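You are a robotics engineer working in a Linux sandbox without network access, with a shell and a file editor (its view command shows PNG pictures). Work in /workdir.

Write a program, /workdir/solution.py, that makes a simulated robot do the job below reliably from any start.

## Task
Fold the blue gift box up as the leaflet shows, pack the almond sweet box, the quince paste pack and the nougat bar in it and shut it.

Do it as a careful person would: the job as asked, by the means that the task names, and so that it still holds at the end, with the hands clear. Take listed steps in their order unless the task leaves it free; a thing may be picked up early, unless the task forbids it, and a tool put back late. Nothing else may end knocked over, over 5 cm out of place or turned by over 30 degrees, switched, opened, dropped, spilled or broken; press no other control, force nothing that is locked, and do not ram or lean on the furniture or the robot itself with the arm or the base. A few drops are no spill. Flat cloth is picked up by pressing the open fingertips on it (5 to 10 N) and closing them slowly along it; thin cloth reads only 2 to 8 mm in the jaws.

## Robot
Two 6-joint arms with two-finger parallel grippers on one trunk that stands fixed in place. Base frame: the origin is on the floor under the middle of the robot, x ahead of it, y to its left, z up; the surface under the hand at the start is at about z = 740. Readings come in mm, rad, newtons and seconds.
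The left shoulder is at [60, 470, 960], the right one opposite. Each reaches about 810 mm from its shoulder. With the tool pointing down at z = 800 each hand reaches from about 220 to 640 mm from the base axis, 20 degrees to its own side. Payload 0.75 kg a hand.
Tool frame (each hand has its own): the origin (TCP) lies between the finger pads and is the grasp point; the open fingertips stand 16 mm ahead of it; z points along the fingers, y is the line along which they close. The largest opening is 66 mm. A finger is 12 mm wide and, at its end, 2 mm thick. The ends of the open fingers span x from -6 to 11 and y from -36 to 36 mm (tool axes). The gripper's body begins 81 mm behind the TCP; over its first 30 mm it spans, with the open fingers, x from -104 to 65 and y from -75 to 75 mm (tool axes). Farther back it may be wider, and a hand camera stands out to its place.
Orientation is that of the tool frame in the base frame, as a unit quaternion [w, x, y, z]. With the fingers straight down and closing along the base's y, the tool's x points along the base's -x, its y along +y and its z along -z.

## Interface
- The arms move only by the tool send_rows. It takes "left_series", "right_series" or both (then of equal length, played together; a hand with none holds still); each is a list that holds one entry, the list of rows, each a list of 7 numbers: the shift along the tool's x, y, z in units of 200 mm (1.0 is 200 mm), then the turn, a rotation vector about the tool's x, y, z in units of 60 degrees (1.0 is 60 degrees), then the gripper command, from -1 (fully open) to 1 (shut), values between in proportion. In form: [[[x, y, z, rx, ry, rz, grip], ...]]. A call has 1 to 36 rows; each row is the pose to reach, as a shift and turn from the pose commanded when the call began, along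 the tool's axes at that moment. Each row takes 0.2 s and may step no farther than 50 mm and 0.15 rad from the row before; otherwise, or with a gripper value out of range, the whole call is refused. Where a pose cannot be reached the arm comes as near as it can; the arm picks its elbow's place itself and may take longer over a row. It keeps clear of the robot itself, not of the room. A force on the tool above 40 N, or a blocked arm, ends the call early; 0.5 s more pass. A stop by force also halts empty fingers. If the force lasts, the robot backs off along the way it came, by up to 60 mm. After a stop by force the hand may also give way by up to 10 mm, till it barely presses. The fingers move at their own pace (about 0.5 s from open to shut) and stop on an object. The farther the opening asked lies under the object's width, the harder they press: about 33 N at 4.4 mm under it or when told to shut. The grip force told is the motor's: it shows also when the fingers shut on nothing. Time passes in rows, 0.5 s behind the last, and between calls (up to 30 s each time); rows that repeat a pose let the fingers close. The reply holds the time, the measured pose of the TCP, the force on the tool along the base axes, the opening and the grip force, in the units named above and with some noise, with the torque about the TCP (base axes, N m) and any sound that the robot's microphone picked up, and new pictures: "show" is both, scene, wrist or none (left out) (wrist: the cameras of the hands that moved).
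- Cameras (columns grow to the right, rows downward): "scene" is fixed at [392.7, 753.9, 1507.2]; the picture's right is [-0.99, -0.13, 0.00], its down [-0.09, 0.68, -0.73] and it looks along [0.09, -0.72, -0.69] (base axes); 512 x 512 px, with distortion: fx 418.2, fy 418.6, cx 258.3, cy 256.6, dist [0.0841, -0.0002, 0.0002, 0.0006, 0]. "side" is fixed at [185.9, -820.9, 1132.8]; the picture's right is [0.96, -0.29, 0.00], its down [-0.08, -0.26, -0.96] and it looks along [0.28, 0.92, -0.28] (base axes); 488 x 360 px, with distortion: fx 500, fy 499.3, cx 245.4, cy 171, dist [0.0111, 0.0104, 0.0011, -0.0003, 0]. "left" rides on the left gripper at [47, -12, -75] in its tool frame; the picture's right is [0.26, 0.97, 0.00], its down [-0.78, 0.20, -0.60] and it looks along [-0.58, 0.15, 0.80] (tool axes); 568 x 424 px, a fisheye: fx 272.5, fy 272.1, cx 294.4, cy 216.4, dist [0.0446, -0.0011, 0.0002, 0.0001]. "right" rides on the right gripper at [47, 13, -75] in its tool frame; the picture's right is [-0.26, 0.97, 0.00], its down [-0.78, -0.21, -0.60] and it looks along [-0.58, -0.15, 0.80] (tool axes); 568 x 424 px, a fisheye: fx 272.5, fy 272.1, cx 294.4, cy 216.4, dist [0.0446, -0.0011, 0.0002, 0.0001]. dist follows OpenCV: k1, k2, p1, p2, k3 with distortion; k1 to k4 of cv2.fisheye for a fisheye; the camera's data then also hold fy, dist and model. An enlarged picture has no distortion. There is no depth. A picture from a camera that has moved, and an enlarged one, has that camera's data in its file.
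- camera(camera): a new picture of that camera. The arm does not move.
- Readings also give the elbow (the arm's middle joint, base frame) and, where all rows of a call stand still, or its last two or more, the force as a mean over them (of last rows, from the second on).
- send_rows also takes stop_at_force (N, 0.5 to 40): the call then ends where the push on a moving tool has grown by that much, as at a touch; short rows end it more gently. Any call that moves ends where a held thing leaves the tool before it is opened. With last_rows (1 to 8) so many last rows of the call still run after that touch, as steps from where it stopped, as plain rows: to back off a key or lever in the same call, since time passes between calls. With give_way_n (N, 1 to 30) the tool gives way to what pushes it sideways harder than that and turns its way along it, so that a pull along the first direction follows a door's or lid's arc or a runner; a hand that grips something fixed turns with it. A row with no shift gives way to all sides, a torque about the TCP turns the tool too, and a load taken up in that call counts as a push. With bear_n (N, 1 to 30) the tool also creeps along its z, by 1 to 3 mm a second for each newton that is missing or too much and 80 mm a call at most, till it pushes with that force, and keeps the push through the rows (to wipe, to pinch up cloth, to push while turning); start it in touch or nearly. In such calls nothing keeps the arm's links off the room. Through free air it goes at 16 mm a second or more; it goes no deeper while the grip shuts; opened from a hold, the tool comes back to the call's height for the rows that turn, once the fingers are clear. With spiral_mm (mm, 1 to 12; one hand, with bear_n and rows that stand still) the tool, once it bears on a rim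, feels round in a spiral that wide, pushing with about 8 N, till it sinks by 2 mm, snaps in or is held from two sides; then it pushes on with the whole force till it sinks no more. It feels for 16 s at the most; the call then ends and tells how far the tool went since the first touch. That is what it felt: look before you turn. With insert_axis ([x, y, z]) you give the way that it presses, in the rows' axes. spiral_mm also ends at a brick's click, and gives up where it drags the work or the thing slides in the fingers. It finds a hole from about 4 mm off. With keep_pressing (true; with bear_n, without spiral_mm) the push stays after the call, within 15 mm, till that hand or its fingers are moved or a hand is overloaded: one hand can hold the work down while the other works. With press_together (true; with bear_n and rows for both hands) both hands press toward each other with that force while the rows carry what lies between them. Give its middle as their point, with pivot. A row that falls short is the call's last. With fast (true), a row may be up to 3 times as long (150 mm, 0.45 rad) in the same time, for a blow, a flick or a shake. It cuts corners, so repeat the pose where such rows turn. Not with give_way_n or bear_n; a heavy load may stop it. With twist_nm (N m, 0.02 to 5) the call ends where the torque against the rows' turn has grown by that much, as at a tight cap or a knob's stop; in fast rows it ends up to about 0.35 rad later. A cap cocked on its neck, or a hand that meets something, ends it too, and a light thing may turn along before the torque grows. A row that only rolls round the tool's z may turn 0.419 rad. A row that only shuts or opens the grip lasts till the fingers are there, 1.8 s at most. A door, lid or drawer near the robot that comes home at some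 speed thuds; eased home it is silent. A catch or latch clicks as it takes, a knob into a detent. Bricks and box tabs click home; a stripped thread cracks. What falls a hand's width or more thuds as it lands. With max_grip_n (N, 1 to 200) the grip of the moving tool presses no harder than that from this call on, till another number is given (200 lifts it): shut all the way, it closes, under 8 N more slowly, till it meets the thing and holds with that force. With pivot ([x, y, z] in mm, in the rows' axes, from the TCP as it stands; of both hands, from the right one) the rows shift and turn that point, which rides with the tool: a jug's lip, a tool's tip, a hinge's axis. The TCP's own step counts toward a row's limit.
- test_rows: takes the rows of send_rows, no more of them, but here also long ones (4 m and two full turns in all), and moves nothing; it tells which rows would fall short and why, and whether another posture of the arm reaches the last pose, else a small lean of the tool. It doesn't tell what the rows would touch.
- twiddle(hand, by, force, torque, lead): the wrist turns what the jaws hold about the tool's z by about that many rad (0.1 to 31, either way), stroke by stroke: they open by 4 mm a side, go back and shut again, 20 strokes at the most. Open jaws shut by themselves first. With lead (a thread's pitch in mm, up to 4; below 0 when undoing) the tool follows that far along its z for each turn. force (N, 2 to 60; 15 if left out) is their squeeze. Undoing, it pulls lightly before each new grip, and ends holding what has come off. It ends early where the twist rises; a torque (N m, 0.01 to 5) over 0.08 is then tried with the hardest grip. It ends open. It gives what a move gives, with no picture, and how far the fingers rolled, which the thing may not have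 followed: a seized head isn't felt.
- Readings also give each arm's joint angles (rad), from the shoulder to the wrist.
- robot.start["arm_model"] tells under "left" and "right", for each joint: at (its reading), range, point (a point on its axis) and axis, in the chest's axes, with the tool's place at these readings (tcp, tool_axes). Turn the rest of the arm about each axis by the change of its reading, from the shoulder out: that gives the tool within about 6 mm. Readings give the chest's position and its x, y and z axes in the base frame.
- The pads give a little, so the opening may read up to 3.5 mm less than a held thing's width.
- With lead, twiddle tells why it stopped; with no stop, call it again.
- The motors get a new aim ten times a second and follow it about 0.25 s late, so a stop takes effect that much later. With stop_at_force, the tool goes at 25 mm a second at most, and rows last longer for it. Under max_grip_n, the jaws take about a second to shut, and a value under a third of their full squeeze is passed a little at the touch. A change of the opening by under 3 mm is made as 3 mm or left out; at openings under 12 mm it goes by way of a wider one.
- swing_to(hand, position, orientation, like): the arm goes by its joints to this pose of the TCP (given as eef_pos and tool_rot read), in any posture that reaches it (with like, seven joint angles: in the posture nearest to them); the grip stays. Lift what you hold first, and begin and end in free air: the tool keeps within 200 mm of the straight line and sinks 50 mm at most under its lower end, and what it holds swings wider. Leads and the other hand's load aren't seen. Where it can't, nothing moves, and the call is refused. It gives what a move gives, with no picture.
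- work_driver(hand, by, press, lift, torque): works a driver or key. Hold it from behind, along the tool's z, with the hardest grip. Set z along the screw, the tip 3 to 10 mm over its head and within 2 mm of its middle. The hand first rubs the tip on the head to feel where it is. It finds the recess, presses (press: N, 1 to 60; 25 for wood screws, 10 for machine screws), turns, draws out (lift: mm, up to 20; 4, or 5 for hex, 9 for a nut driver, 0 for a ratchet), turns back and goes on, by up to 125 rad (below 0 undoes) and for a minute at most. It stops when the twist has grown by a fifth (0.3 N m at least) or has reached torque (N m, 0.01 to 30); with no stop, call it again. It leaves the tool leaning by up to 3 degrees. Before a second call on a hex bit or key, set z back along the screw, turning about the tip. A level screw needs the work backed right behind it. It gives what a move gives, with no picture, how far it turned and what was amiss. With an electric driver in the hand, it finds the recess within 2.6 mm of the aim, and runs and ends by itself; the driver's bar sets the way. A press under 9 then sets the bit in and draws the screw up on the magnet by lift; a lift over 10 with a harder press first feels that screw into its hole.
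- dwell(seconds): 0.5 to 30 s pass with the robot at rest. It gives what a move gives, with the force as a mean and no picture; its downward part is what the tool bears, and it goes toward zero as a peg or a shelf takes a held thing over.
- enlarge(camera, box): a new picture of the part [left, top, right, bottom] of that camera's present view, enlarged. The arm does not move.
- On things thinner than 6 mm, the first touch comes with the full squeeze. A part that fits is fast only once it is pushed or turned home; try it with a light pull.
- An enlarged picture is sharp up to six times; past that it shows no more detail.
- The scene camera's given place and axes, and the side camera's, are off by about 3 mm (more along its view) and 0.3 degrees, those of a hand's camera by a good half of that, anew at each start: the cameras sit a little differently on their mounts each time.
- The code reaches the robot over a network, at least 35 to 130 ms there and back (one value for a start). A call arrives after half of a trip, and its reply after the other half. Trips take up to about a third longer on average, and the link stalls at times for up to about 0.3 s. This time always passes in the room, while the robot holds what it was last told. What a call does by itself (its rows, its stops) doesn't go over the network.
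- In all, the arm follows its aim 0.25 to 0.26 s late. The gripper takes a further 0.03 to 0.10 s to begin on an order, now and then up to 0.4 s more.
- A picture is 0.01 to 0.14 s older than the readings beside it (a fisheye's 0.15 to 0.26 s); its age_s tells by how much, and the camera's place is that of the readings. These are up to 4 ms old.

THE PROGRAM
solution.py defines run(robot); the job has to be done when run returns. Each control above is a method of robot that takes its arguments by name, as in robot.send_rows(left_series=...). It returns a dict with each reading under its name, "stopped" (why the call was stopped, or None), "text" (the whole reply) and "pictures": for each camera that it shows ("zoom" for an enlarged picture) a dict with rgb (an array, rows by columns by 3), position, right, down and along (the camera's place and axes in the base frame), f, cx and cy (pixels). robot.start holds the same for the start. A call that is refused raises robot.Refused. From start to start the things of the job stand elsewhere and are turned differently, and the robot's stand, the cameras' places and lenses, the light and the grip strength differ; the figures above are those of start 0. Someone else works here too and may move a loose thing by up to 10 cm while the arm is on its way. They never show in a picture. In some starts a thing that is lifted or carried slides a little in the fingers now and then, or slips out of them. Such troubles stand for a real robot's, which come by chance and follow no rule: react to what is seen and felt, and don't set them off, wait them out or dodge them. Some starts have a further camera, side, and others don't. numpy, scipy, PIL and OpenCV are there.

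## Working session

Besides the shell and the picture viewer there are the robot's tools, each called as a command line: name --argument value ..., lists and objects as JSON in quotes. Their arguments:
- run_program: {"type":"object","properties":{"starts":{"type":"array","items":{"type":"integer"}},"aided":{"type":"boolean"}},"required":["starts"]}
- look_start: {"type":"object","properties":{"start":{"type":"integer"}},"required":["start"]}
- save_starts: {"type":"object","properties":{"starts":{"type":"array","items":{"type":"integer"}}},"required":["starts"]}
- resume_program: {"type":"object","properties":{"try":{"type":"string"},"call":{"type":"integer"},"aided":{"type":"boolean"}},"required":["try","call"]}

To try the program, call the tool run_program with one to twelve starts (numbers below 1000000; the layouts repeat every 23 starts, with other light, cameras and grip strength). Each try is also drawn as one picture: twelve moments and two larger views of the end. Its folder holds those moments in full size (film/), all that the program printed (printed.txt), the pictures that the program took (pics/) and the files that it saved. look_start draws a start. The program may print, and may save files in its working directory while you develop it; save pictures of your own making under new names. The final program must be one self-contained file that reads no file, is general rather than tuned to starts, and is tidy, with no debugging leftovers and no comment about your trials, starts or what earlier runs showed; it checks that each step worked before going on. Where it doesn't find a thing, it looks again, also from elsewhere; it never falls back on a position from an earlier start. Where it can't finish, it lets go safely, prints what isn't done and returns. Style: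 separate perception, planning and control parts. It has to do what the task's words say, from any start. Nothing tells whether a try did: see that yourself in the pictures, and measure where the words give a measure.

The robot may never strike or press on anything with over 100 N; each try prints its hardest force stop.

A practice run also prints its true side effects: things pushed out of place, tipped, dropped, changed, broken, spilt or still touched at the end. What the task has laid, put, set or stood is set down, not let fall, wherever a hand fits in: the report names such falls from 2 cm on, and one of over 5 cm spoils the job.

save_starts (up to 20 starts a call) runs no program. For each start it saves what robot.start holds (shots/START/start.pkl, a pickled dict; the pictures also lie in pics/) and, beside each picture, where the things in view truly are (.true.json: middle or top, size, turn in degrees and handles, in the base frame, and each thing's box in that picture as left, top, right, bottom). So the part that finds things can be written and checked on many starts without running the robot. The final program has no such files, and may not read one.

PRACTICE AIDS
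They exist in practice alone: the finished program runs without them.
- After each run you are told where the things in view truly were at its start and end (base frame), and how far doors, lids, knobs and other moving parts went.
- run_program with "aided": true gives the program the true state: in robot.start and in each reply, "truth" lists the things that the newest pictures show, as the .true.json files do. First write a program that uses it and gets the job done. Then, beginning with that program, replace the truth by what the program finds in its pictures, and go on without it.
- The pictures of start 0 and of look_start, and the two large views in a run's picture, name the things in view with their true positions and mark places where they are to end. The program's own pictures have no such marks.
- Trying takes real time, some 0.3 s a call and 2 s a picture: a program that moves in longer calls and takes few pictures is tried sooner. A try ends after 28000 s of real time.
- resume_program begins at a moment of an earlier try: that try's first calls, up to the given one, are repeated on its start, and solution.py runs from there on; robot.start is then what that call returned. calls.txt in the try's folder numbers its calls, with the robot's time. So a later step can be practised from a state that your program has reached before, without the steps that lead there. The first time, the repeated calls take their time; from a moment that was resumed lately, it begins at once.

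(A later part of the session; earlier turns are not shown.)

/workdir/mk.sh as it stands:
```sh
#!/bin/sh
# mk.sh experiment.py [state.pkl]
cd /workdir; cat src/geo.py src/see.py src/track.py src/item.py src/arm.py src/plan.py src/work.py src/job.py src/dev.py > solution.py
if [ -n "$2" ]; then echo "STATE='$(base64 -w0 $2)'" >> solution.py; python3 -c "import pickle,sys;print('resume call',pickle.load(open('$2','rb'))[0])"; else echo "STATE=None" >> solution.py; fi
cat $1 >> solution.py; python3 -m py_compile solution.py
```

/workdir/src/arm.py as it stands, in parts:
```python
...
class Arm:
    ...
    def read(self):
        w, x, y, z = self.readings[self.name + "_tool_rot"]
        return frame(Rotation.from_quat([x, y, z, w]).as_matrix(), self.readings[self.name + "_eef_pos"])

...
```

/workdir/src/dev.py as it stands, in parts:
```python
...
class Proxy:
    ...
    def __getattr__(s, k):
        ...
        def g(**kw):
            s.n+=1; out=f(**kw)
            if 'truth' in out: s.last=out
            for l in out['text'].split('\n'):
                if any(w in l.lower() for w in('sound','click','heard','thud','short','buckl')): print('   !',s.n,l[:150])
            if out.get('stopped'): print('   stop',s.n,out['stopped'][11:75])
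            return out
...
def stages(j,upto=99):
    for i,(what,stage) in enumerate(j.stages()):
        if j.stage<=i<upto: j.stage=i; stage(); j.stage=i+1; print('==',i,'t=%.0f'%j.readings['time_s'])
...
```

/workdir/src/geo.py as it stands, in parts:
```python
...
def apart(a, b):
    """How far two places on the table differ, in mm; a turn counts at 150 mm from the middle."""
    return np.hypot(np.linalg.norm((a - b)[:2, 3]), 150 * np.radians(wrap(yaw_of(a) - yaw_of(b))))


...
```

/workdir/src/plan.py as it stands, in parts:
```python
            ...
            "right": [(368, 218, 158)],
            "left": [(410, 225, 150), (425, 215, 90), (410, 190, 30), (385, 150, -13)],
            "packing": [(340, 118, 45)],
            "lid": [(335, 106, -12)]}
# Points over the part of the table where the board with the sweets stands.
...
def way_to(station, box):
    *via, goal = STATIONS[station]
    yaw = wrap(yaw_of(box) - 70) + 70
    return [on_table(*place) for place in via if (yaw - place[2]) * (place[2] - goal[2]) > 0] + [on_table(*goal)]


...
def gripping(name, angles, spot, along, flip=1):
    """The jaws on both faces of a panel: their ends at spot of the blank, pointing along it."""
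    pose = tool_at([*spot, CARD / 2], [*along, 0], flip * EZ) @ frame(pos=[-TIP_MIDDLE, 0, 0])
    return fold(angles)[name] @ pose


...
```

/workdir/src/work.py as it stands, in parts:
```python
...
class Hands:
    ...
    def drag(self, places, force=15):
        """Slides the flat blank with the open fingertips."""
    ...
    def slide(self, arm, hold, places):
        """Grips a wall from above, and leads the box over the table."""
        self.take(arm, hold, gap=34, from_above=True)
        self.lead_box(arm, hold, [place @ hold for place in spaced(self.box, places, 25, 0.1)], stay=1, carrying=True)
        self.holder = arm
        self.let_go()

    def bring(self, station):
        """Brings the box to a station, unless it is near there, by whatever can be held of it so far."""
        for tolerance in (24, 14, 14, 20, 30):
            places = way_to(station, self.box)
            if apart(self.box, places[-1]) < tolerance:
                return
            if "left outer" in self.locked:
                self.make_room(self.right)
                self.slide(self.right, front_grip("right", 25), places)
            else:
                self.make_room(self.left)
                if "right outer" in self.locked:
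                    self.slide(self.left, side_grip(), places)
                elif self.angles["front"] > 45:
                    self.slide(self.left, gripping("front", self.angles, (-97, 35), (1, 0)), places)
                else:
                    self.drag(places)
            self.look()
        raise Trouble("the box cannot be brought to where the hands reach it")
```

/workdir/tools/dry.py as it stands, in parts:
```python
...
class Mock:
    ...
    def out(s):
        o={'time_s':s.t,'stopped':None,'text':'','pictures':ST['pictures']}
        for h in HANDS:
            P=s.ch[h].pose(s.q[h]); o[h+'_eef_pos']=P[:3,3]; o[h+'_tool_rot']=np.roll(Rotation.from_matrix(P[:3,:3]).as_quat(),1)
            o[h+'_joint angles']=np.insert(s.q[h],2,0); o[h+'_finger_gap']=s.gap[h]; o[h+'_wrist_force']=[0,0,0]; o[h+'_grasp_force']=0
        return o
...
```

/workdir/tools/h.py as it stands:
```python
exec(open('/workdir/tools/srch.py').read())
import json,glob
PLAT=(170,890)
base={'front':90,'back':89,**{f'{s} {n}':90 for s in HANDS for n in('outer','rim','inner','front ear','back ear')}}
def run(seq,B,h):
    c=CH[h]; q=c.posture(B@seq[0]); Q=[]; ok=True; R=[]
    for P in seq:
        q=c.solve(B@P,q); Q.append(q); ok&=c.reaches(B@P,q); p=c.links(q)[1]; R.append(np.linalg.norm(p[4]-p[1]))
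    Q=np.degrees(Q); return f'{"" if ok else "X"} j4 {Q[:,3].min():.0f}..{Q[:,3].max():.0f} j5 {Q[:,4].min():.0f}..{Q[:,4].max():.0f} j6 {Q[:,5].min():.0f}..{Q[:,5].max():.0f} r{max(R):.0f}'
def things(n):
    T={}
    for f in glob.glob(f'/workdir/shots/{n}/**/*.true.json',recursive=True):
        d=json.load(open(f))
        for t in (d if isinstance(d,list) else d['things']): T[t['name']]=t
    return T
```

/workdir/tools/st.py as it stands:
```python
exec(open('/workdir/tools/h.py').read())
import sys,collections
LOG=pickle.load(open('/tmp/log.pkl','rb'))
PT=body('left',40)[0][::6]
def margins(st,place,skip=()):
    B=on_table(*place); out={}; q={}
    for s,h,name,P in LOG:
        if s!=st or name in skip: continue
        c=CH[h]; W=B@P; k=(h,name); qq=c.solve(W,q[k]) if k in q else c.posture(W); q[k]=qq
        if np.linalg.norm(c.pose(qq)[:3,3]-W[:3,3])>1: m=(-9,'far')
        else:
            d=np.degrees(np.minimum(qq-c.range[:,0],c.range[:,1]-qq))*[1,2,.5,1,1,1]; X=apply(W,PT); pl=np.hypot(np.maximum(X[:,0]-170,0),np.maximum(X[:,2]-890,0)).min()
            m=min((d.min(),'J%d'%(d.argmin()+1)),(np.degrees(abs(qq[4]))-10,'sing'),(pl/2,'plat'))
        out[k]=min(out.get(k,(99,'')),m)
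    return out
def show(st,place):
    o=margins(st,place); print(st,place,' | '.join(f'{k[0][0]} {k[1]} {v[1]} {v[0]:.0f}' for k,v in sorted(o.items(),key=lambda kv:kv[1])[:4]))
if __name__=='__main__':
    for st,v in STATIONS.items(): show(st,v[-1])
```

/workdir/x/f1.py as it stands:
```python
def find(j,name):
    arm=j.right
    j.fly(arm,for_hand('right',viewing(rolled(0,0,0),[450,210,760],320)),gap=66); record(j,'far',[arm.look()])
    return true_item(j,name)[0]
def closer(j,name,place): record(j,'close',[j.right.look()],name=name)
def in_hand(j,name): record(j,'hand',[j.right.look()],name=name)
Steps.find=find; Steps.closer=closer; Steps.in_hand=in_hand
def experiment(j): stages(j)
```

```bash
cd /workdir && sed -i 's/qq=c.solve(W,q\[k\]) if k in q else c.posture(W); q\[k\]=qq/qq=c.solve(W,q[k]) if k in q else c.posture(W); qq=qq if k in q and np.abs(qq-q[k]).max()<1 else c.posture(W); q[k]=qq/' tools/st.py && python3 - <<'E'
__name__='x'; exec(open('/workdir/tools/st.py').read())
for p in[(385,150,-13),(385,150,-18),(385,150,-23),(400,150,-15),(400,130,-15),(385,130,-15),(400,170,-15),(370,150,-18)]: show('left',p)
for p in[(340,118,45),(340,108,45),(340,108,55),(340,105,62),(325,112,50),(330,108,58)]: show('packing',p)
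for p in[(335,106,-12),(345,106,-12),(345,100,-8),(340,100,-5),(350,100,-15),(335,100,-12),(345,110,-8)]: show('lid',p)
for p in[(368,218,158),(368,218,152),(368,218,164),(380,218,158),(368,205,158)]: show('right',p)
E
```

```text
left (385, 150, -13) l fold_ear J6 1 | l roll_flap sing 7 | r bring J6 13 | r hold_front J6 15
left (385, 150, -18) r bring J6 3 | r hold_front J6 5 | r slide J6 5 | l fold_ear J6 5
left (385, 150, -23) r bring J6 -6 | r hold_front J6 -5 | r slide J6 -5 | l roll_flap sing 5
left (400, 150, -15) l fold_ear J6 6 | l roll_flap sing 8 | r bring J6 11 | r hold_front J6 12
left (400, 130, -15) l fold_ear J6 7 | l roll_flap sing 9 | r bring J6 13 | r hold_front J6 15
left (385, 130, -15) l fold_ear J6 4 | l roll_flap sing 8 | r bring J6 11 | r hold_front J6 13
left (400, 170, -15) l fold_ear J6 5 | l roll_flap sing 6 | r bring J6 9 | r hold_front J6 10
left (370, 150, -18) r bring J6 1 | l fold_ear J6 3 | r hold_front J6 3 | r slide J6 3
packing (340, 118, 45) r pack J2 12 | r slide J3 26
packing (340, 108, 45) r pack J2 17 | r slide J3 28
packing (340, 108, 55) r slide J2 17 | r pack J2 20
packing (340, 105, 62) r slide J2 4 | r pack J2 23
packing (325, 112, 50) r pack J2 20 | r slide J3 26
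packing (330, 108, 58) r slide J2 16 | r pack J2 23
lid (335, 106, -12) l shut_lid plat 7 | r slide plat 8 | r shut_lid J6 9 | r hold_front J6 11
lid (345, 106, -12) r shut_lid J2 6 | l shut_lid J3 6 | r slide sing 12 | r hold_front J6 13
lid (345, 100, -8) r shut_lid J6 -48 | l shut_lid plat 11 | r slide sing 12 | l start_wing sing 14
lid (340, 100, -5) r shut_lid J6 -51 | l shut_lid plat 9 | r slide sing 13 | l start_wing sing 14
lid (350, 100, -15) l shut_lid far -9 | r shut_lid J6 6 | r hold_front J6 8 | r slide J6 10
lid (335, 100, -12) l shut_lid plat 7 | r slide plat 8 | r shut_lid J6 10 | r hold_front J6 12
lid (345, 110, -8) r shut_lid J6 -52 | l shut_lid plat 11 | r slide sing 14 | l start_wing sing 14
right (368, 218, 158) l fold_ear J6 12 | r hold_down sing 12 | r bring sing 14 | l crease_rim J6 28
right (368, 218, 152) r hold_down sing 11 | r bring sing 13 | l fold_ear J6 14 | l crease_rim J6 30
right (368, 218, 164) l fold_ear J6 8 | r hold_down J2 13 | r bring J2 13 | l crease_rim J6 25
right (380, 218, 158) r hold_down J2 13 | r bring J2 13 | l fold_ear J6 13 | l crease_rim J6 30
right (368, 205, 158) r hold_down sing 11 | l fold_ear J6 12 | r bring sing 12 | l crease_rim J6 28
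```

```bash
cd /workdir && python3 - <<'E'
s=open('/workdir/src/plan.py').read()
s=s.replace('(385, 150, -13)]','(400, 135, -14)]').replace('"packing": [(340, 118, 45)]','"packing": [(335, 110, 50)]').replace('"lid": [(335, 106, -12)]','"lid": [(336, 104, -12)]')
open('/workdir/src/plan.py','w').write(s)
s=open('/workdir/src/work.py').read()
s=s.replace('''        for tolerance in (24, 14, 14, 20, 30):
            places = way_to(station, self.box)
            if apart(self.box, places[-1]) < tolerance:
''','''        flat = self.angles["front"] < 45
        for tolerance in (12, 10, 12, 16, 20):
            places = way_to(station, self.box)
            if apart(self.box, places[-1]) < tolerance * (1.6 if flat else 1):
''').replace('''                elif self.angles["front"] > 45:
                    self.slide(self.left, gripping("front", self.angles, (-97, 35), (1, 0)), places)
                else:
                    self.drag(places)
''','''                elif flat:
                    self.drag(places)
                else:
                    self.slide(self.left, gripping("front", self.angles, (-97, 35), (1, 0)), places)
''')
open('/workdir/src/work.py','w').write(s)
s=open('/workdir/src/dev.py').read()
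s=s.replace("if out.get('stopped'): print('   stop',s.n,out['stopped'][11:75])","if out.get('stopped') and 'left the tool' not in out['stopped']: print('   stop',s.n,out['stopped'][11:75])")
s=s.replace("print('   !',s.n,l[:150])","print('   !',s.n,l[:90])")
open('/workdir/src/dev.py','w').write(s)
E
sh mk.sh x/f1.py; BOARD=-60 sh dry.sh | grep -E 'UNREACH|jump|TROUBLE|other [a-z+-]* -?[0-9]( |$)|other [a-z+-]* 1[0-5]( |$)|plat -?1?[0-9]( |$)|Error|time' | cut -c1-150
```

```text
   DRY ['through:2', 'roll_flap:11'] left rail/other cam 14 | left rail/other f+ 15 | left rail/other f- 20
   DRY ['through:2', 'roll_flap:13'] left rail/other f+ 14 | left rail/other f- 22
time 1006.8000000000709
```

run_program --starts '[1,2,6,8,14,20]' --aided true

```text
start 1: the program ran to its end; ended at 391 s after 221 calls; force stops 3, the hardest at 47 N; side effects: none; picture: runs/061_start1/film.png
truly, at the start (base frame, mm): blue gift box middle [344.0, 244.0, 741.0], turned -80.0 degrees; almond sweet box middle [403.0, -191.0, 761.0], turned 134.0 degrees; blue gift box inside top [348.0, 245.0, 743.0], turned -80.0 degrees; quince paste pack middle [469.0, -134.0, 761.0], turned 125.0 degrees; nougat bar middle [529.0, -81.0, 762.0], turned 135.0 degrees; blue gift box back wall middle [431.0, 259.0, 741.0], turned to -0.0 degrees (shut 90.0, open 0.0); blue gift box right back ear middle [448.0, 150.0, 741.0], turned to 0.0 degrees (shut 90.0, open 0.0); blue gift box right outer wall middle [364.0, 126.0, 741.0], turned to -0.0 degrees (shut 90.0, open 0.0); blue gift box right wall top middle [370.0, 91.0, 741.0], turned to 0.0 degrees (shut 90.0, open 0.0); blue gift box front wall middle [258.0, 229.0, 741.0], turned to 0.0 degrees (shut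 90.0, open 0.0); blue gift box lid middle [516.0, 273.0, 741.0], turned to -0.0 degrees (shut 90.0, open 0.0); blue gift box right lid wing middle [533.0, 175.0, 741.0], turned to 0.0 degrees (shut 90.0, open 0.0); blue gift box right front ear middle [277.0, 121.0, 741.0], turned to -0.0 degrees (shut 90.0, open 0.0); blue gift box left back ear middle [411.0, 367.0, 741.0], turned to 0.0 degrees (shut 90.0, open 0.0); blue gift box left outer wall middle [324.0, 362.0, 741.0], turned to -0.0 degrees (shut 90.0, open 0.0); blue gift box right inner wall middle [376.0, 58.0, 741.0], turned to 0.0 degrees (shut 90.0, open 0.0)
truly, at the end (base frame, mm): blue gift box middle [353.0, 258.0, 742.0], turned -89.0 degrees; almond sweet box middle [403.0, -191.0, 761.0], turned 134.0 degrees; blue gift box inside top [357.0, 258.0, 743.0], turned -89.0 degrees; quince paste pack middle [469.0, -134.0, 761.0], turned 125.0 degrees; nougat bar middle [529.0, -81.0, 762.0], turned 135.0 degrees; blue gift box left inner wall middle [349.0, 445.0, 753.0], turned to 22.5 degrees (shut 90.0, open 0.0); blue gift box left outer wall middle [350.0, 378.0, 742.0], turned to 0.1 degrees (shut 90.0, open 0.0); blue gift box left wall top middle [350.0, 413.0, 742.0], turned to -0.6 degrees (shut 90.0, open 0.0); blue gift box left back ear middle [437.0, 370.0, 742.0], turned to 0.3 degrees (shut 90.0, open 0.0); blue gift box left front ear middle [264.0, 366.0, 742.0], turned to 0.1 degrees (shut 90.0, open 0.0); blue gift box back wall middle [441.0, 260.0, 742.0], turned to -0.0 degrees (shut 90.0, open 0.0); blue gift box left lid wing middle [525.0, 362.0, 742.0], turned to 0.1 degrees (shut 90.0, open 0.0); blue gift box front wall middle [265.0, 256.0, 742.0], turned to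 0.2 degrees (shut 90.0, open 0.0); blue gift box lid middle [527.0, 262.0, 742.0], turned to -0.0 degrees (shut 90.0, open 0.0); blue gift box right back ear middle [442.0, 150.0, 742.0], turned to 0.0 degrees (shut 90.0, open 0.0); blue gift box right outer wall middle [355.0, 138.0, 742.0], turned to 0.0 degrees (shut 90.0, open 0.0)
truly, parts that move: blue gift box back wall turns from 90 (shut) to 0 (open) degrees: -0 at the start, -0.1 to -0 on the way, -0 at the end; blue gift box right back ear turns from 90 (shut) to 0 (open) degrees: 0 at the start, 0 to 0 on the way, 0 at the end; blue gift box right outer wall turns from 90 (shut) to 0 (open) degrees: -0 at the start, -0 to 1.8 on the way, 0 at the end; blue gift box right wall top turns from 90 (shut) to 0 (open) degrees: 0 at the start, -1.6 to 0 on the way, -0.1 at the end; blue gift box front wall turns from 90 (shut) to 0 (open) degrees: 0 at the start, 0 to 0.2 on the way, 0.2 at the end; blue gift box lid turns from 90 (shut) to 0 (open) degrees: -0 at the start, -0 to 0.2 on the way, -0 at the end; blue gift box right lid wing turns from 90 (shut) to 0 (open) degrees: 0 at the start, 0 to 0.2 on the way, 0.2 at the end; blue gift box right front ear turns from 90 (shut) to 0 (open) degrees: -0 at the start, -0 to 0.1 on the way, 0.1 at the end
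views 13 [ 8.9  8.9 11.6 11.6  9.9  5.9  2.6  3.6  5.7  1.7  2.   1.5  1.6] [330.  249.5] 10.1
#51 332,240,10 0.97 G [-11.8  -3.7   0.5] e(-0 -0 -0) 
== 0 t=102
#64 348,257,1 0.97  e(0 -1 -0) 
   stop 71 row 2 (left hand): the force on the tool passed its limit at 47 
Trying to fold the panel 'left inner': stopped in row 2 (left hand): the force on the tool passed its limit at 47 N (the readings are from after the stop); the commanded pose is now the measured one
#81 349,256,1 0.97  e(1 -1 -0) 
   stop 89 row 2 (left hand): the force on the tool passed its limit at 45 
Trying to fold the panel 'left inner': stopped in row 2 (left hand): the force on the tool passed its limit at 45 N (the readings are from after the stop); the commanded pose is now the measured one
#99 349,254,1 0.97  e(0 -1 -0) 
   stop 107 row 2 (left hand): the force on the tool passed its limit at 47 
Trying to fold the panel 'left inner': stopped in row 2 (left hand): the force on the tool passed its limit at 47 N (the readings are from after the stop); the commanded pose is now the measured one
#117 349,254,1 0.97  e(1 -1 0) 
#136 349,254,1 0.97  e(-0 -1 0) LI=23(+5)
#154 344,249,1 0.97  e(0 -0 -0) 
#173 339,240,1 0.97  e(-0 -1 -0) 
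#186 351,265,1 0.97  e(0 -1 0) 
#204 347,259,1 0.97  e(1 -2 -0) 
#221 341,254,2 0.97  e(0 -0 -0) 
TROUBLE could not fold the panel 'right inner'

start 2: the program ran to its end; ended at 378 s after 208 calls; force stops 0; side effects: none; picture: runs/061_start2/film.png
truly, at the start (base frame, mm): blue gift box middle [387.0, 148.0, 741.0], turned -126.0 degrees; almond sweet box middle [348.0, -175.0, 761.0], turned 18.0 degrees; blue gift box inside top [390.0, 146.0, 743.0], turned -126.0 degrees; quince paste pack middle [371.0, -259.0, 761.0], turned 9.0 degrees; nougat bar middle [392.0, -336.0, 762.0], turned 19.0 degrees; sweets board middle [370.0, -254.0, 746.0], turned 15.0 degrees; blue gift box right lid wing middle [471.0, -35.0, 741.0], turned to 0.0 degrees (shut 90.0, open 0.0); blue gift box right back ear middle [393.0, 8.0, 741.0], turned to 0.0 degrees (shut 90.0, open 0.0); blue gift box right front ear middle [252.0, 109.0, 741.0], turned to -0.0 degrees (shut 90.0, open 0.0); blue gift box right inner wall middle [277.0, -6.0, 741.0], turned to 0.0 degrees (shut 90.0, open 0.0); blue gift box right outer wall middle [317.0, 50.0, 741.0], turned to -0.0 degrees (shut 90.0, open 0.0); blue gift box right wall top middle [297.0, 22.0, 741.0], turned to 0.0 degrees (shut 90.0, open 0.0); blue gift box front wall middle [315.0, 199.0, 741.0], turned to 0.0 degrees (shut 90.0, open 0.0); blue gift box back wall middle [458.0, 97.0, 741.0], turned to -0.0 degrees (shut 90.0, open 0.0); blue gift box lid middle [529.0, 47.0, 741.0], turned to -0.0 degrees (shut 90.0, open 0.0); blue gift box tuck flap middle [596.0, -1.0, 741.0], turned to -0.0 degrees (shut 90.0, open 0.0)
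truly, at the end (base frame, mm): blue gift box middle [350.0, 146.0, 741.0], turned -26.0 degrees; almond sweet box middle [348.0, -175.0, 761.0], turned 18.0 degrees; blue gift box inside top [352.0, 149.0, 743.0], turned -26.0 degrees; quince paste pack middle [371.0, -259.0, 761.0], turned 9.0 degrees; nougat bar middle [392.0, -336.0, 762.0], turned 19.0 degrees; blue gift box left lid wing middle [338.0, 347.0, 742.0], turned to 0.5 degrees (shut 90.0, open 0.0); blue gift box left back ear middle [290.0, 272.0, 742.0], turned to 0.4 degrees (shut 90.0, open 0.0); blue gift box lid middle [428.0, 302.0, 742.0], turned to -0.0 degrees (shut 90.0, open 0.0); blue gift box tuck flap middle [464.0, 376.0, 742.0], turned to 0.7 degrees (shut 90.0, open 0.0); blue gift box back wall middle [389.0, 225.0, 742.0], turned to 0.0 degrees (shut 90.0, open 0.0); blue gift box left inner wall middle [183.0, 229.0, 753.0], turned to 21.9 degrees (shut 90.0, open 0.0); blue gift box left wall top middle [211.0, 214.0, 742.0], turned to -0.2 degrees (shut 90.0, open 0.0); blue gift box left outer wall middle [243.0, 199.0, 742.0], turned to 0.0 degrees (shut 90.0, open 0.0); blue gift box right lid wing middle [518.0, 258.0, 742.0], turned to 0.9 degrees (shut 90.0, open 0.0); blue gift box right back ear middle [487.0, 174.0, 742.0], turned to 0.7 degrees (shut 90.0, open 0.0); sweets board middle [370.0, -254.0, 746.0], turned 15.0 degrees
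truly, parts that move: blue gift box right lid wing turns from 90 (shut) to 0 (open) degrees: 0 at the start, 0 to 0.9 on the way, 0.9 at the end; blue gift box right back ear turns from 90 (shut) to 0 (open) degrees: 0 at the start, 0 to 0.8 on the way, 0.7 at the end; blue gift box right front ear turns from 90 (shut) to 0 (open) degrees: -0 at the start, -0 to 0.1 on the way, 0.1 at the end; blue gift box right inner wall turns from 90 (shut) to 0 (open) degrees: 0 at the start, 0 to 54.9 on the way, 20.9 at the end; blue gift box right outer wall turns from 90 (shut) to 0 (open) degrees: -0 at the start, -0.1 to 0.2 on the way, 0 at the end; blue gift box right wall top turns from 90 (shut) to 0 (open) degrees: 0 at the start, -1.3 to 2.3 on the way, -0.7 at the end; blue gift box front wall turns from 90 (shut) to 0 (open) degrees: 0 at the start, 0 to 0.2 on the way, 0.1 at the end; blue gift box back wall turns from 90 (shut) to 0 (open) degrees: -0 at the start, -0.1 to 0.1 on the way, 0 at the end
views 14 [3.1 1.9 2.  1.6 2.7 1.6 1.4 1.5 1.7 1.1 1.6 1.3 1.  1.1] [385.6 145.8] -35.9
#51 386,146,-36 0.98 G [-1.4 -1.8 -0.3] e(0 0 -0) 
== 0 t=97
#64 349,272,-29 0.98  e(-0 0 0) 
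#77 338,281,-6 0.99  e(-0 0 -0) 
#90 340,276,-3 0.99  e(0 1 -0) 
#108 355,266,-0 0.98  e(1 1 -0) 
#126 355,268,0 0.98  e(1 1 -0) LI=22
#143 352,269,0 0.99  e(-1 2 0) RI=21
#156 299,176,40 0.99  e(0 1 -0) 
#169 321,149,47 0.99  e(0 0 -0) 
#182 334,141,55 0.99  e(1 0 0) 
#195 346,142,61 0.98  e(1 -0 0) 
#208 349,144,63 0.98  e(-0 -0 -0) 
TROUBLE the box cannot be brought to where the hands reach it

start 6: the program ran to its end; ended at 220 s after 116 calls; force stops 0; side effects: none; picture: runs/061_start6/film.png
truly, at the start (base frame, mm): blue gift box middle [430.0, 238.0, 741.0], turned -77.0 degrees; almond sweet box middle [361.0, -80.0, 761.0], turned 78.0 degrees; blue gift box inside top [434.0, 239.0, 743.0], turned -77.0 degrees; quince paste pack middle [445.0, -103.0, 761.0], turned 69.0 degrees; nougat bar middle [523.0, -123.0, 762.0], turned 79.0 degrees; sweets board middle [441.0, -101.0, 746.0], turned 75.0 degrees; blue gift box front wall middle [345.0, 218.0, 741.0], turned to 0.0 degrees (shut 90.0, open 0.0); blue gift box right front ear middle [370.0, 111.0, 741.0], turned to -0.0 degrees (shut 90.0, open 0.0); blue gift box right outer wall middle [457.0, 121.0, 741.0], turned to -0.0 degrees (shut 90.0, open 0.0); blue gift box right wall top middle [464.0, 87.0, 741.0], turned to 0.0 degrees (shut 90.0, open 0.0); blue gift box left front ear middle [321.0, 326.0, 741.0], turned to -0.0 degrees (shut 90.0, open 0.0); blue gift box back wall middle [516.0, 257.0, 741.0], turned to -0.0 degrees (shut 90.0, open 0.0); blue gift box left outer wall middle [403.0, 355.0, 741.0], turned to -0.0 degrees (shut 90.0, open 0.0); blue gift box right inner wall middle [472.0, 53.0, 741.0], turned to 0.0 degrees (shut 90.0, open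 0.0); blue gift box right back ear middle [539.0, 150.0, 741.0], turned to 0.0 degrees (shut 90.0, open 0.0); blue gift box left wall top middle [396.0, 389.0, 741.0], turned to 0.0 degrees (shut 90.0, open 0.0)
truly, at the end (base frame, mm): blue gift box middle [342.0, 264.0, 742.0], turned -87.0 degrees; almond sweet box middle [361.0, -80.0, 761.0], turned 78.0 degrees; blue gift box inside top [346.0, 264.0, 743.0], turned -87.0 degrees; quince paste pack middle [445.0, -103.0, 761.0], turned 69.0 degrees; nougat bar middle [523.0, -123.0, 762.0], turned 79.0 degrees; blue gift box left outer wall middle [336.0, 384.0, 742.0], turned to 0.0 degrees (shut 90.0, open 0.0); blue gift box left wall top middle [335.0, 418.0, 742.0], turned to 0.0 degrees (shut 90.0, open 0.0); blue gift box left inner wall middle [333.0, 453.0, 742.0], turned to 0.0 degrees (shut 90.0, open 0.0); blue gift box left back ear middle [423.0, 378.0, 742.0], turned to 0.3 degrees (shut 90.0, open 0.0); blue gift box left front ear middle [250.0, 369.0, 742.0], turned to 0.1 degrees (shut 90.0, open 0.0); blue gift box back wall middle [430.0, 268.0, 742.0], turned to -0.0 degrees (shut 90.0, open 0.0); blue gift box front wall middle [255.0, 260.0, 742.0], turned to 0.0 degrees (shut 90.0, open 0.0); blue gift box left lid wing middle [512.0, 372.0, 742.0], turned to 0.0 degrees (shut 90.0, open 0.0); blue gift box lid middle [516.0, 272.0, 742.0], turned to 0.0 degrees (shut 90.0, open 0.0); blue gift box right outer wall middle [348.0, 144.0, 742.0], turned to -0.0 degrees (shut 90.0, open 0.0); blue gift box right back ear middle [434.0, 158.0, 742.0], turned to -0.0 degrees (shut 90.0, open 0.0)
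truly, parts that move: blue gift box front wall turns from 90 (shut) to 0 (open) degrees: 0 at the start, 0 to 0 on the way, 0 at the end; blue gift box right front ear turns from 90 (shut) to 0 (open) degrees: -0 at the start, -0 to -0 on the way, -0 at the end; blue gift box right outer wall turns from 90 (shut) to 0 (open) degrees: -0 at the start, -0 to -0 on the way, -0 at the end; blue gift box right wall top turns from 90 (shut) to 0 (open) degrees: 0 at the start, 0 to 0 on the way, 0 at the end; blue gift box left front ear turns from 90 (shut) to 0 (open) degrees: -0 at the start, -0 to 0.1 on the way, 0.1 at the end; blue gift box back wall turns from 90 (shut) to 0 (open) degrees: -0 at the start, -0 to -0 on the way, -0 at the end; blue gift box left outer wall turns from 90 (shut) to 0 (open) degrees: -0 at the start, -0 to 0.1 on the way, 0 at the end; blue gift box right inner wall turns from 90 (shut) to 0 (open) degrees: 0 at the start, 0 to 0 on the way, 0 at the end
views 11 [3.7 3.3 1.1 1.4 1.5 1.8 1.6 4.  2.5 4.8 2.3] [437.1 232.9] 11.9
#51 437,234,12 0.98 G [ 6.6 -4.2 -0.6] e(-0 0 -0) 
== 0 t=96
#64 369,232,10 0.98  e(-0 -0 -0) 
#77 366,234,9 0.98  e(0 -0 -0) 
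#90 362,240,8 0.98  e(0 0 -0) 
#103 362,240,8 0.98  e(-1 -1 -0) 
#116 349,261,2 0.98  e(0 -0 -0) 
TROUBLE the box cannot be brought to where the hands reach it

start 8: the program ran to its end; ended at 312 s after 179 calls; force stops 1, the hardest at 40 N; side effects: none; picture: runs/061_start8/film.png
truly, at the start (base frame, mm): blue gift box middle [290.0, 206.0, 741.0], turned -71.0 degrees; almond sweet box middle [416.0, -123.0, 761.0], turned -36.0 degrees; blue gift box inside top [293.0, 207.0, 743.0], turned -71.0 degrees; quince paste pack middle [362.0, -190.0, 761.0], turned -45.0 degrees; nougat bar middle [312.0, -253.0, 762.0], turned -35.0 degrees; blue gift box right outer wall middle [328.0, 92.0, 741.0], turned to -0.0 degrees (shut 90.0, open 0.0); blue gift box right wall top middle [339.0, 59.0, 741.0], turned to 0.0 degrees (shut 90.0, open 0.0); blue gift box right back ear middle [407.0, 129.0, 741.0], turned to 0.0 degrees (shut 90.0, open 0.0); blue gift box right inner wall middle [350.0, 27.0, 741.0], turned to 0.0 degrees (shut 90.0, open 0.0); blue gift box right front ear middle [242.0, 74.0, 741.0], turned to -0.0 degrees (shut 90.0, open 0.0); blue gift box back wall middle [373.0, 234.0, 741.0], turned to -0.0 degrees (shut 90.0, open 0.0); blue gift box front wall middle [206.0, 178.0, 741.0], turned to 0.0 degrees (shut 90.0, open 0.0); blue gift box right lid wing middle [487.0, 167.0, 741.0], turned to 0.0 degrees (shut 90.0, open 0.0); sweets board middle [365.0, -187.0, 746.0], turned -39.0 degrees; blue gift box lid middle [455.0, 262.0, 741.0], turned to -0.0 degrees (shut 90.0, open 0.0); blue gift box left outer wall middle [251.0, 320.0, 741.0], turned to -0.0 degrees (shut 90.0, open 0.0)
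truly, at the end (base frame, mm): blue gift box middle [358.0, 152.0, 741.0], turned -13.0 degrees; almond sweet box middle [416.0, -123.0, 761.0], turned -36.0 degrees; blue gift box inside top [359.0, 156.0, 743.0], turned -13.0 degrees; quince paste pack middle [362.0, -190.0, 761.0], turned -45.0 degrees; nougat bar middle [312.0, -253.0, 762.0], turned -35.0 degrees; blue gift box left lid wing middle [299.0, 345.0, 742.0], turned to 0.6 degrees (shut 90.0, open 0.0); blue gift box lid middle [397.0, 322.0, 742.0], turned to 0.1 degrees (shut 90.0, open 0.0); blue gift box left back ear middle [270.0, 261.0, 742.0], turned to 0.4 degrees (shut 90.0, open 0.0); blue gift box tuck flap middle [415.0, 403.0, 742.0], turned to 0.5 degrees (shut 90.0, open 0.0); blue gift box back wall middle [378.0, 238.0, 741.0], turned to 0.0 degrees (shut 90.0, open 0.0); blue gift box left outer wall middle [241.0, 178.0, 742.0], turned to 0.1 degrees (shut 90.0, open 0.0); blue gift box left inner wall middle [176.0, 193.0, 753.0], turned to 22.8 degrees (shut 90.0, open 0.0); blue gift box left wall top middle [207.0, 186.0, 742.0], turned to -0.6 degrees (shut 90.0, open 0.0); blue gift box right lid wing middle [495.0, 300.0, 742.0], turned to 0.9 degrees (shut 90.0, open 0.0); blue gift box right back ear middle [485.0, 212.0, 742.0], turned to 0.7 degrees (shut 90.0, open 0.0); blue gift box left front ear middle [232.0, 92.0, 742.0], turned to 0.1 degrees (shut 90.0, open 0.0)
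truly, parts that move: blue gift box right outer wall turns from 90 (shut) to 0 (open) degrees: -0 at the start, -0.1 to 0.2 on the way, 0.1 at the end; blue gift box right wall top turns from 90 (shut) to 0 (open) degrees: 0 at the start, -1.3 to 1.6 on the way, -0.7 at the end; blue gift box right back ear turns from 90 (shut) to 0 (open) degrees: 0 at the start, 0 to 0.7 on the way, 0.7 at the end; blue gift box right inner wall turns from 90 (shut) to 0 (open) degrees: 0 at the start, 0 to 55.4 on the way, 20.4 at the end; blue gift box right front ear turns from 90 (shut) to 0 (open) degrees: -0 at the start, -0 to -0 on the way, 0 at the end; blue gift box back wall turns from 90 (shut) to 0 (open) degrees: -0 at the start, -0.1 to -0 on the way, 0 at the end; blue gift box front wall turns from 90 (shut) to 0 (open) degrees: 0 at the start, 0 to 0.1 on the way, 0.1 at the end; blue gift box right lid wing turns from 90 (shut) to 0 (open) degrees: 0 at the start, 0 to 0.9 on the way, 0.9 at the end
views 14 [4.2 1.9 2.2 3.7 1.4 2.  2.9 1.7 1.5 3.9 3.7 1.8 4.3 2. ] [294.4 206.3] 18.1
#51 295,205,18 0.98 G [ 4.6 -0.9 -0.3] e(0 -0 0) 
== 0 t=96
#64 348,254,3 0.99  e(1 -0 -0) 
#81 348,255,3 0.99  e(1 -0 -0) LI=23
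#98 344,253,4 0.99  e(-0 -1 -0) RI=20
   stop 104 row 26 (left hand): the force on the tool passed its limit at 40
Trying to fold the panel 'front': stopped in row 26 (left hand): the force on the tool passed its limit at 40 N (the readings are from after the stop); the commanded pose is now the measured one
#114 312,186,48 0.98  e(-1 -1 -0) 
#127 328,153,59 0.99  e(-1 -1 0) 
#140 340,145,64 0.98  e(-0 -1 0) 
#153 351,141,67 0.98  e(-1 -1 0) 
#166 360,151,76 0.98  e(-1 -1 -0) 
#179 363,150,77 0.98  e(-1 -1 -0) 
TROUBLE the box cannot be brought to where the hands reach it

start 14: the program ran to its end; ended at 349 s after 194 calls; force stops 1, the hardest at 40 N; side effects: none; picture: runs/061_start14/film.png
truly, at the start (base frame, mm): blue gift box middle [313.0, 25.0, 741.0], turned -97.0 degrees; almond sweet box middle [564.0, -273.0, 761.0], turned -92.0 degrees; blue gift box inside top [317.0, 25.0, 743.0], turned -97.0 degrees; quince paste pack middle [478.0, -266.0, 761.0], turned -101.0 degrees; nougat bar middle [398.0, -258.0, 762.0], turned -91.0 degrees; blue gift box back wall middle [400.0, 14.0, 741.0], turned to -0.0 degrees (shut 90.0, open 0.0); blue gift box left back ear middle [413.0, 123.0, 741.0], turned to 0.0 degrees (shut 90.0, open 0.0); blue gift box right back ear middle [385.0, -95.0, 741.0], turned to 0.0 degrees (shut 90.0, open 0.0); blue gift box left outer wall middle [329.0, 144.0, 741.0], turned to -0.0 degrees (shut 90.0, open 0.0); blue gift box front wall middle [226.0, 37.0, 741.0], turned to 0.0 degrees (shut 90.0, open 0.0); blue gift box right outer wall middle [297.0, -93.0, 741.0], turned to -0.0 degrees (shut 90.0, open 0.0); blue gift box lid middle [486.0, 3.0, 741.0], turned to -0.0 degrees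 (shut 90.0, open 0.0); blue gift box left wall top middle [333.0, 179.0, 741.0], turned to 0.0 degrees (shut 90.0, open 0.0); blue gift box right wall top middle [293.0, -128.0, 741.0], turned to 0.0 degrees (shut 90.0, open 0.0); blue gift box left front ear middle [241.0, 146.0, 741.0], turned to -0.0 degrees (shut 90.0, open 0.0); blue gift box right front ear middle [213.0, -72.0, 741.0], turned to -0.0 degrees (shut 90.0, open 0.0)
truly, at the end (base frame, mm): blue gift box middle [362.0, 150.0, 742.0], turned -15.0 degrees; almond sweet box middle [564.0, -273.0, 761.0], turned -92.0 degrees; blue gift box inside top [363.0, 154.0, 743.0], turned -15.0 degrees; quince paste pack middle [478.0, -266.0, 761.0], turned -101.0 degrees; nougat bar middle [398.0, -258.0, 762.0], turned -91.0 degrees; blue gift box left lid wing middle [309.0, 344.0, 742.0], turned to 0.6 degrees (shut 90.0, open 0.0); blue gift box left back ear middle [277.0, 262.0, 742.0], turned to 0.9 degrees (shut 90.0, open 0.0); blue gift box lid middle [406.0, 319.0, 742.0], turned to 0.0 degrees (shut 90.0, open 0.0); blue gift box tuck flap middle [427.0, 399.0, 742.0], turned to 0.2 degrees (shut 90.0, open 0.0); blue gift box back wall middle [384.0, 235.0, 742.0], turned to 0.0 degrees (shut 90.0, open 0.0); blue gift box left outer wall middle [245.0, 181.0, 742.0], turned to 0.0 degrees (shut 90.0, open 0.0); blue gift box left inner wall middle [180.0, 198.0, 752.0], turned to 20.8 degrees (shut 90.0, open 0.0); blue gift box left wall top middle [212.0, 189.0, 742.0], turned to -0.5 degrees (shut 90.0, open 0.0); blue gift box right lid wing middle [503.0, 293.0, 742.0], turned to 1.1 degrees (shut 90.0, open 0.0); blue gift box right back ear middle [490.0, 206.0, 742.0], turned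 to 0.1 degrees (shut 90.0, open 0.0); blue gift box left front ear middle [233.0, 94.0, 742.0], turned to 0.1 degrees (shut 90.0, open 0.0)
truly, parts that move: blue gift box back wall turns from 90 (shut) to 0 (open) degrees: -0 at the start, -0.1 to 0.1 on the way, 0 at the end; blue gift box left back ear turns from 90 (shut) to 0 (open) degrees: 0 at the start, 0 to 0.9 on the way, 0.9 at the end; blue gift box right back ear turns from 90 (shut) to 0 (open) degrees: 0 at the start, 0 to 0.1 on the way, 0.1 at the end; blue gift box left outer wall turns from 90 (shut) to 0 (open) degrees: -0 at the start, -0.1 to 0.2 on the way, 0 at the end; blue gift box front wall turns from 90 (shut) to 0 (open) degrees: 0 at the start, 0 to 0.1 on the way, 0.1 at the end; blue gift box right outer wall turns from 90 (shut) to 0 (open) degrees: -0 at the start, -0.1 to 0.3 on the way, 0.1 at the end; blue gift box lid turns from 90 (shut) to 0 (open) degrees: -0 at the start, -0 to 0.3 on the way, 0 at the end; blue gift box left wall top turns from 90 (shut) to 0 (open) degrees: 0 at the start, -1.7 to 1.1 on the way, -0.5 at the end
views 13 [3.2 1.2 1.8 2.5 1.3 1.8 2.2 2.7 2.3 2.4 1.7 2.8 1.5] [312.8  24. ] -7.5
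#51 313,24,-8 0.99 G [ 0.  -0.6 -0. ] e(-0 -0 -0) 
== 0 t=101
#64 351,234,3 0.98  e(0 0 0) 
#77 351,254,3 0.99  e(-1 -0 -0) 
#95 351,254,3 0.99  e(-1 -0 0) LI=20
#113 348,255,4 0.99  e(-0 0 -0) RI=21
   stop 119 row 27 (left hand): the force on the tool passed its limit at 40
Trying to fold the panel 'front': stopped in row 27 (left hand): the force on the tool passed its limit at 40 N (the readings are from after the stop); the commanded pose is now the measured one
#129 317,189,41 0.99  e(-1 0 -0) 
#142 314,148,58 0.99  e(-1 -0 -0) 
#155 339,148,67 0.99  e(-0 0 -0) 
#168 352,145,70 0.99  e(-1 0 -0) 
#181 357,148,73 0.99  e(-1 -0 -0) 
#194 361,149,75 0.99  e(-1 1 -0) 
TROUBLE the box cannot be brought to where the hands reach it

start 20: the program ran to its end; ended at 414 s after 229 calls; force stops 2, the hardest at 40 N; side effects: none; picture: runs/061_start20/film.png
truly, at the start (base frame, mm): blue gift box middle [385.0, 37.0, 741.0], turned -26.0 degrees; almond sweet box middle [477.0, -306.0, 761.0], turned -105.0 degrees; blue gift box inside top [387.0, 41.0, 743.0], turned -26.0 degrees; quince paste pack middle [394.0, -280.0, 761.0], turned -114.0 degrees; nougat bar middle [318.0, -255.0, 762.0], turned -104.0 degrees; blue gift box left outer wall middle [278.0, 90.0, 741.0], turned to -0.0 degrees (shut 90.0, open 0.0); sweets board middle [399.0, -281.0, 746.0], turned -108.0 degrees; blue gift box back wall middle [424.0, 117.0, 741.0], turned to -0.0 degrees (shut 90.0, open 0.0); blue gift box left back ear middle [325.0, 164.0, 741.0], turned to 0.0 degrees (shut 90.0, open 0.0); blue gift box left wall top middle [246.0, 106.0, 741.0], turned to -0.0 degrees (shut 90.0, open 0.0); blue gift box front wall middle [347.0,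 -41.0, 741.0], turned to 0.0 degrees (shut 90.0, open 0.0); blue gift box left front ear middle [248.0, 8.0, 741.0], turned to -0.0 degrees (shut 90.0, open 0.0); blue gift box left inner wall middle [216.0, 121.0, 741.0], turned to -0.0 degrees (shut 90.0, open 0.0); blue gift box right outer wall middle [493.0, -16.0, 741.0], turned to -0.0 degrees (shut 90.0, open 0.0); blue gift box left lid wing middle [373.0, 238.0, 741.0], turned to 0.0 degrees (shut 90.0, open 0.0); blue gift box lid middle [462.0, 194.0, 741.0], turned to -0.0 degrees (shut 90.0, open 0.0)
truly, at the end (base frame, mm): blue gift box middle [359.0, 155.0, 742.0], turned -14.0 degrees; almond sweet box middle [477.0, -306.0, 761.0], turned -105.0 degrees; blue gift box inside top [360.0, 159.0, 743.0], turned -14.0 degrees; quince paste pack middle [394.0, -280.0, 761.0], turned -114.0 degrees; nougat bar middle [318.0, -255.0, 762.0], turned -104.0 degrees; blue gift box left lid wing middle [303.0, 348.0, 742.0], turned to 0.8 degrees (shut 90.0, open 0.0); blue gift box left back ear middle [273.0, 265.0, 742.0], turned to 1.0 degrees (shut 90.0, open 0.0); blue gift box lid middle [401.0, 324.0, 742.0], turned to 0.0 degrees (shut 90.0, open 0.0); blue gift box tuck flap middle [421.0, 404.0, 742.0], turned to 0.5 degrees (shut 90.0, open 0.0); blue gift box back wall middle [380.0, 240.0, 741.0], turned to 0.0 degrees (shut 90.0, open 0.0); blue gift box left outer wall middle [242.0, 184.0, 742.0], turned to 0.0 degrees (shut 90.0, open 0.0); blue gift box left inner wall middle [177.0, 200.0, 753.0], turned to 21.2 degrees (shut 90.0, open 0.0); blue gift box left wall top middle [208.0, 192.0, 742.0], turned to -0.3 degrees (shut 90.0, open 0.0); blue gift box right lid wing middle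 [498.0, 300.0, 742.0], turned to 0.8 degrees (shut 90.0, open 0.0); blue gift box right back ear middle [486.0, 212.0, 742.0], turned to 0.7 degrees (shut 90.0, open 0.0); sweets board middle [399.0, -281.0, 746.0], turned -108.0 degrees
truly, parts that move: blue gift box left outer wall turns from 90 (shut) to 0 (open) degrees: -0 at the start, -0.2 to 0.1 on the way, 0 at the end; blue gift box back wall turns from 90 (shut) to 0 (open) degrees: -0 at the start, -0.1 to 0.1 on the way, 0 at the end; blue gift box left back ear turns from 90 (shut) to 0 (open) degrees: 0 at the start, 0 to 1 on the way, 1 at the end; blue gift box left wall top turns from 90 (shut) to 0 (open) degrees: -0 at the start, -2.3 to 0.7 on the way, -0.3 at the end; blue gift box front wall turns from 90 (shut) to 0 (open) degrees: 0 at the start, 0 to 0.1 on the way, 0.1 at the end; blue gift box left front ear turns from 90 (shut) to 0 (open) degrees: -0 at the start, -0 to 0.2 on the way, 0.2 at the end; blue gift box left inner wall turns from 90 (shut) to 0 (open) degrees: -0 at the start, -0 to 57 on the way, 21.2 at the end; blue gift box right outer wall turns from 90 (shut) to 0 (open) degrees: -0 at the start, -0.1 to 0.5 on the way, 0.3 at the end
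views 13 [3.5 2.3 2.1 2.8 2.2 3.4 0.9 3.2 3.1 3.7 1.8 4.7 3.7] [389.2  33.5] 63.0
#51 390,33,63 0.98 G [ 4.7 -3.5 -0.9] e(0 0 0) 
== 0 t=102
   stop 57 row 9 (left hand): the force on the tool passed its limit at 40 
Trying to fold the panel 'left inner': stopped in row 9 (left hand): the force on the tool passed its limit at 40 N (the readings are from after the stop); the commanded pose is now the measured one
#67 392,96,47 0.98  e(-1 0 0) 
#80 355,232,8 0.98  e(-2 1 0) 
#93 348,264,0 0.98  e(-2 0 1) 
#110 348,264,0 0.98  e(-3 0 0) LI=19
#129 342,255,0 0.98  e(-3 -0 0) 
#148 338,254,2 0.98  e(-3 0 0) RI=21(-4)
   stop 154 row 24 (left hand): the force on the tool passed its limit at 40
Trying to fold the panel 'front': stopped in row 24 (left hand): the force on the tool passed its limit at 40 N (the readings are from after the stop); the commanded pose is now the measured one
#164 331,184,47 0.98  e(-2 2 0) 
#177 337,151,56 0.98  e(-2 2 0) 
#190 342,142,59 0.98  e(-2 2 0) 
#203 351,146,66 0.98  e(-1 1 0) 
#216 358,150,72 0.98  e(-2 2 0) 
#229 363,151,75 0.98  e(-2 2 -0) 
TROUBLE the box cannot be brought to where the hands reach it
```

```bash
cd /workdir; cat tools/replay_cal.py; ls runs/061_start1 runs/061_start1/pics | head -70 | tr '\n' ' '; cat runs/061_start1/pics/$(ls runs/061_start1/pics | grep json | head -5 | tail -1)
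```

```text
import sys,glob,json; sys.path.insert(0,'/workdir/tools')
from lib import *
np.set_printoptions(precision=1)
def loadpic(f):
    c=json.load(open(f.replace('.png','.json'))); c['rgb']=cv2.imread(f)[...,::-1]; return Picture(c)
class R: pass
def fake(start):
    r=R(); r.start=pickle.load(open(f'/workdir/shots/{start%23}/start.pkl','rb')); rd=dict(r.start); return {h:Arm(r,rd,h) for h in HANDS}
if __name__=='__main__':
  for run in sys.argv[1:]:
    arms=fake(int(run.split('start')[1])); views=[]
    for f in sorted(glob.glob(f'/workdir/runs/{run}/pics/*_left.png')+glob.glob(f'/workdir/runs/{run}/pics/*_right.png'))[2:]:
        p=loadpic(f); p.hand='left' if 'left' in f else 'right'; a=arms[p.hand]; p.tool=p.pose@inv(a.camera); p.gap=66; p.given=p.pose; p.q=a.chain.posture(p.tool)
        B,sc=spot_blank(p); seen,w,sh=fit_blank(p,B)
        if sh>0.6: views.append((p,seen,w,0))
        else: print('  bad',f[-14:],B[:2,3],yaw_of(B),sc,sh)
    box,res=calibrate(arms,views); print(run,box[:2,3],round(yaw_of(box),2),np.array(res))
    for a in arms.values(): print('   ',a.name,np.degrees(a.offset),a.mount[:3,3])
runs/061_start1: calls.txt film film.png glance_0054.pkl glance_0067.pkl glance_0084.pkl glance_0102.pkl glance_0120.pkl glance_0139.pkl glance_0157.pkl glance_0176.pkl glance_0189.pkl glance_0207.pkl look_0051.pkl look_0064.pkl look_0081.pkl look_0099.pkl look_0117.pkl look_0136.pkl look_0154.pkl look_0173.pkl look_0186.pkl look_0204.pkl look_0221.pkl pics printed.txt solution.py state_0051.pkl state_0064.pkl state_0081.pkl state_0099.pkl state_0117.pkl state_0136.pkl state_0154.pkl state_0173.pkl state_0186.pkl state_0204.pkl state_0221.pkl  runs/061_start1/pics: 000_left.json 000_left.png 000_right.json 000_right.png 000_scene.json 000_scene.png 000_side.json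 000_side.png 005_left.json 005_left.png 009_left.json 009_left.png 013_left.json 013_left.png 017_left.json 017_left.png 021_left.json 021_left.png 025_left.json 025_left.png 029_left.json 029_left.png 035_right.json 035_right.png 038_right.json 038_right.png 042_right.json 042_right.png 046_right.json {"position": [268.5, 137.4, 1020.8], "right": [-0.2592, 0.9658, -0.0014], "down": [0.773, 0.2084, 0.5993], "along": [0.5791, 0.1542, -0.8006], "f": 272.5, "cx": 294.4, "cy": 216.4, "fy": 272.1, "dist": [0.0446, -0.0011, 0.0002, 0.0001], "model": "fisheye", "age_s": 0.207}
```

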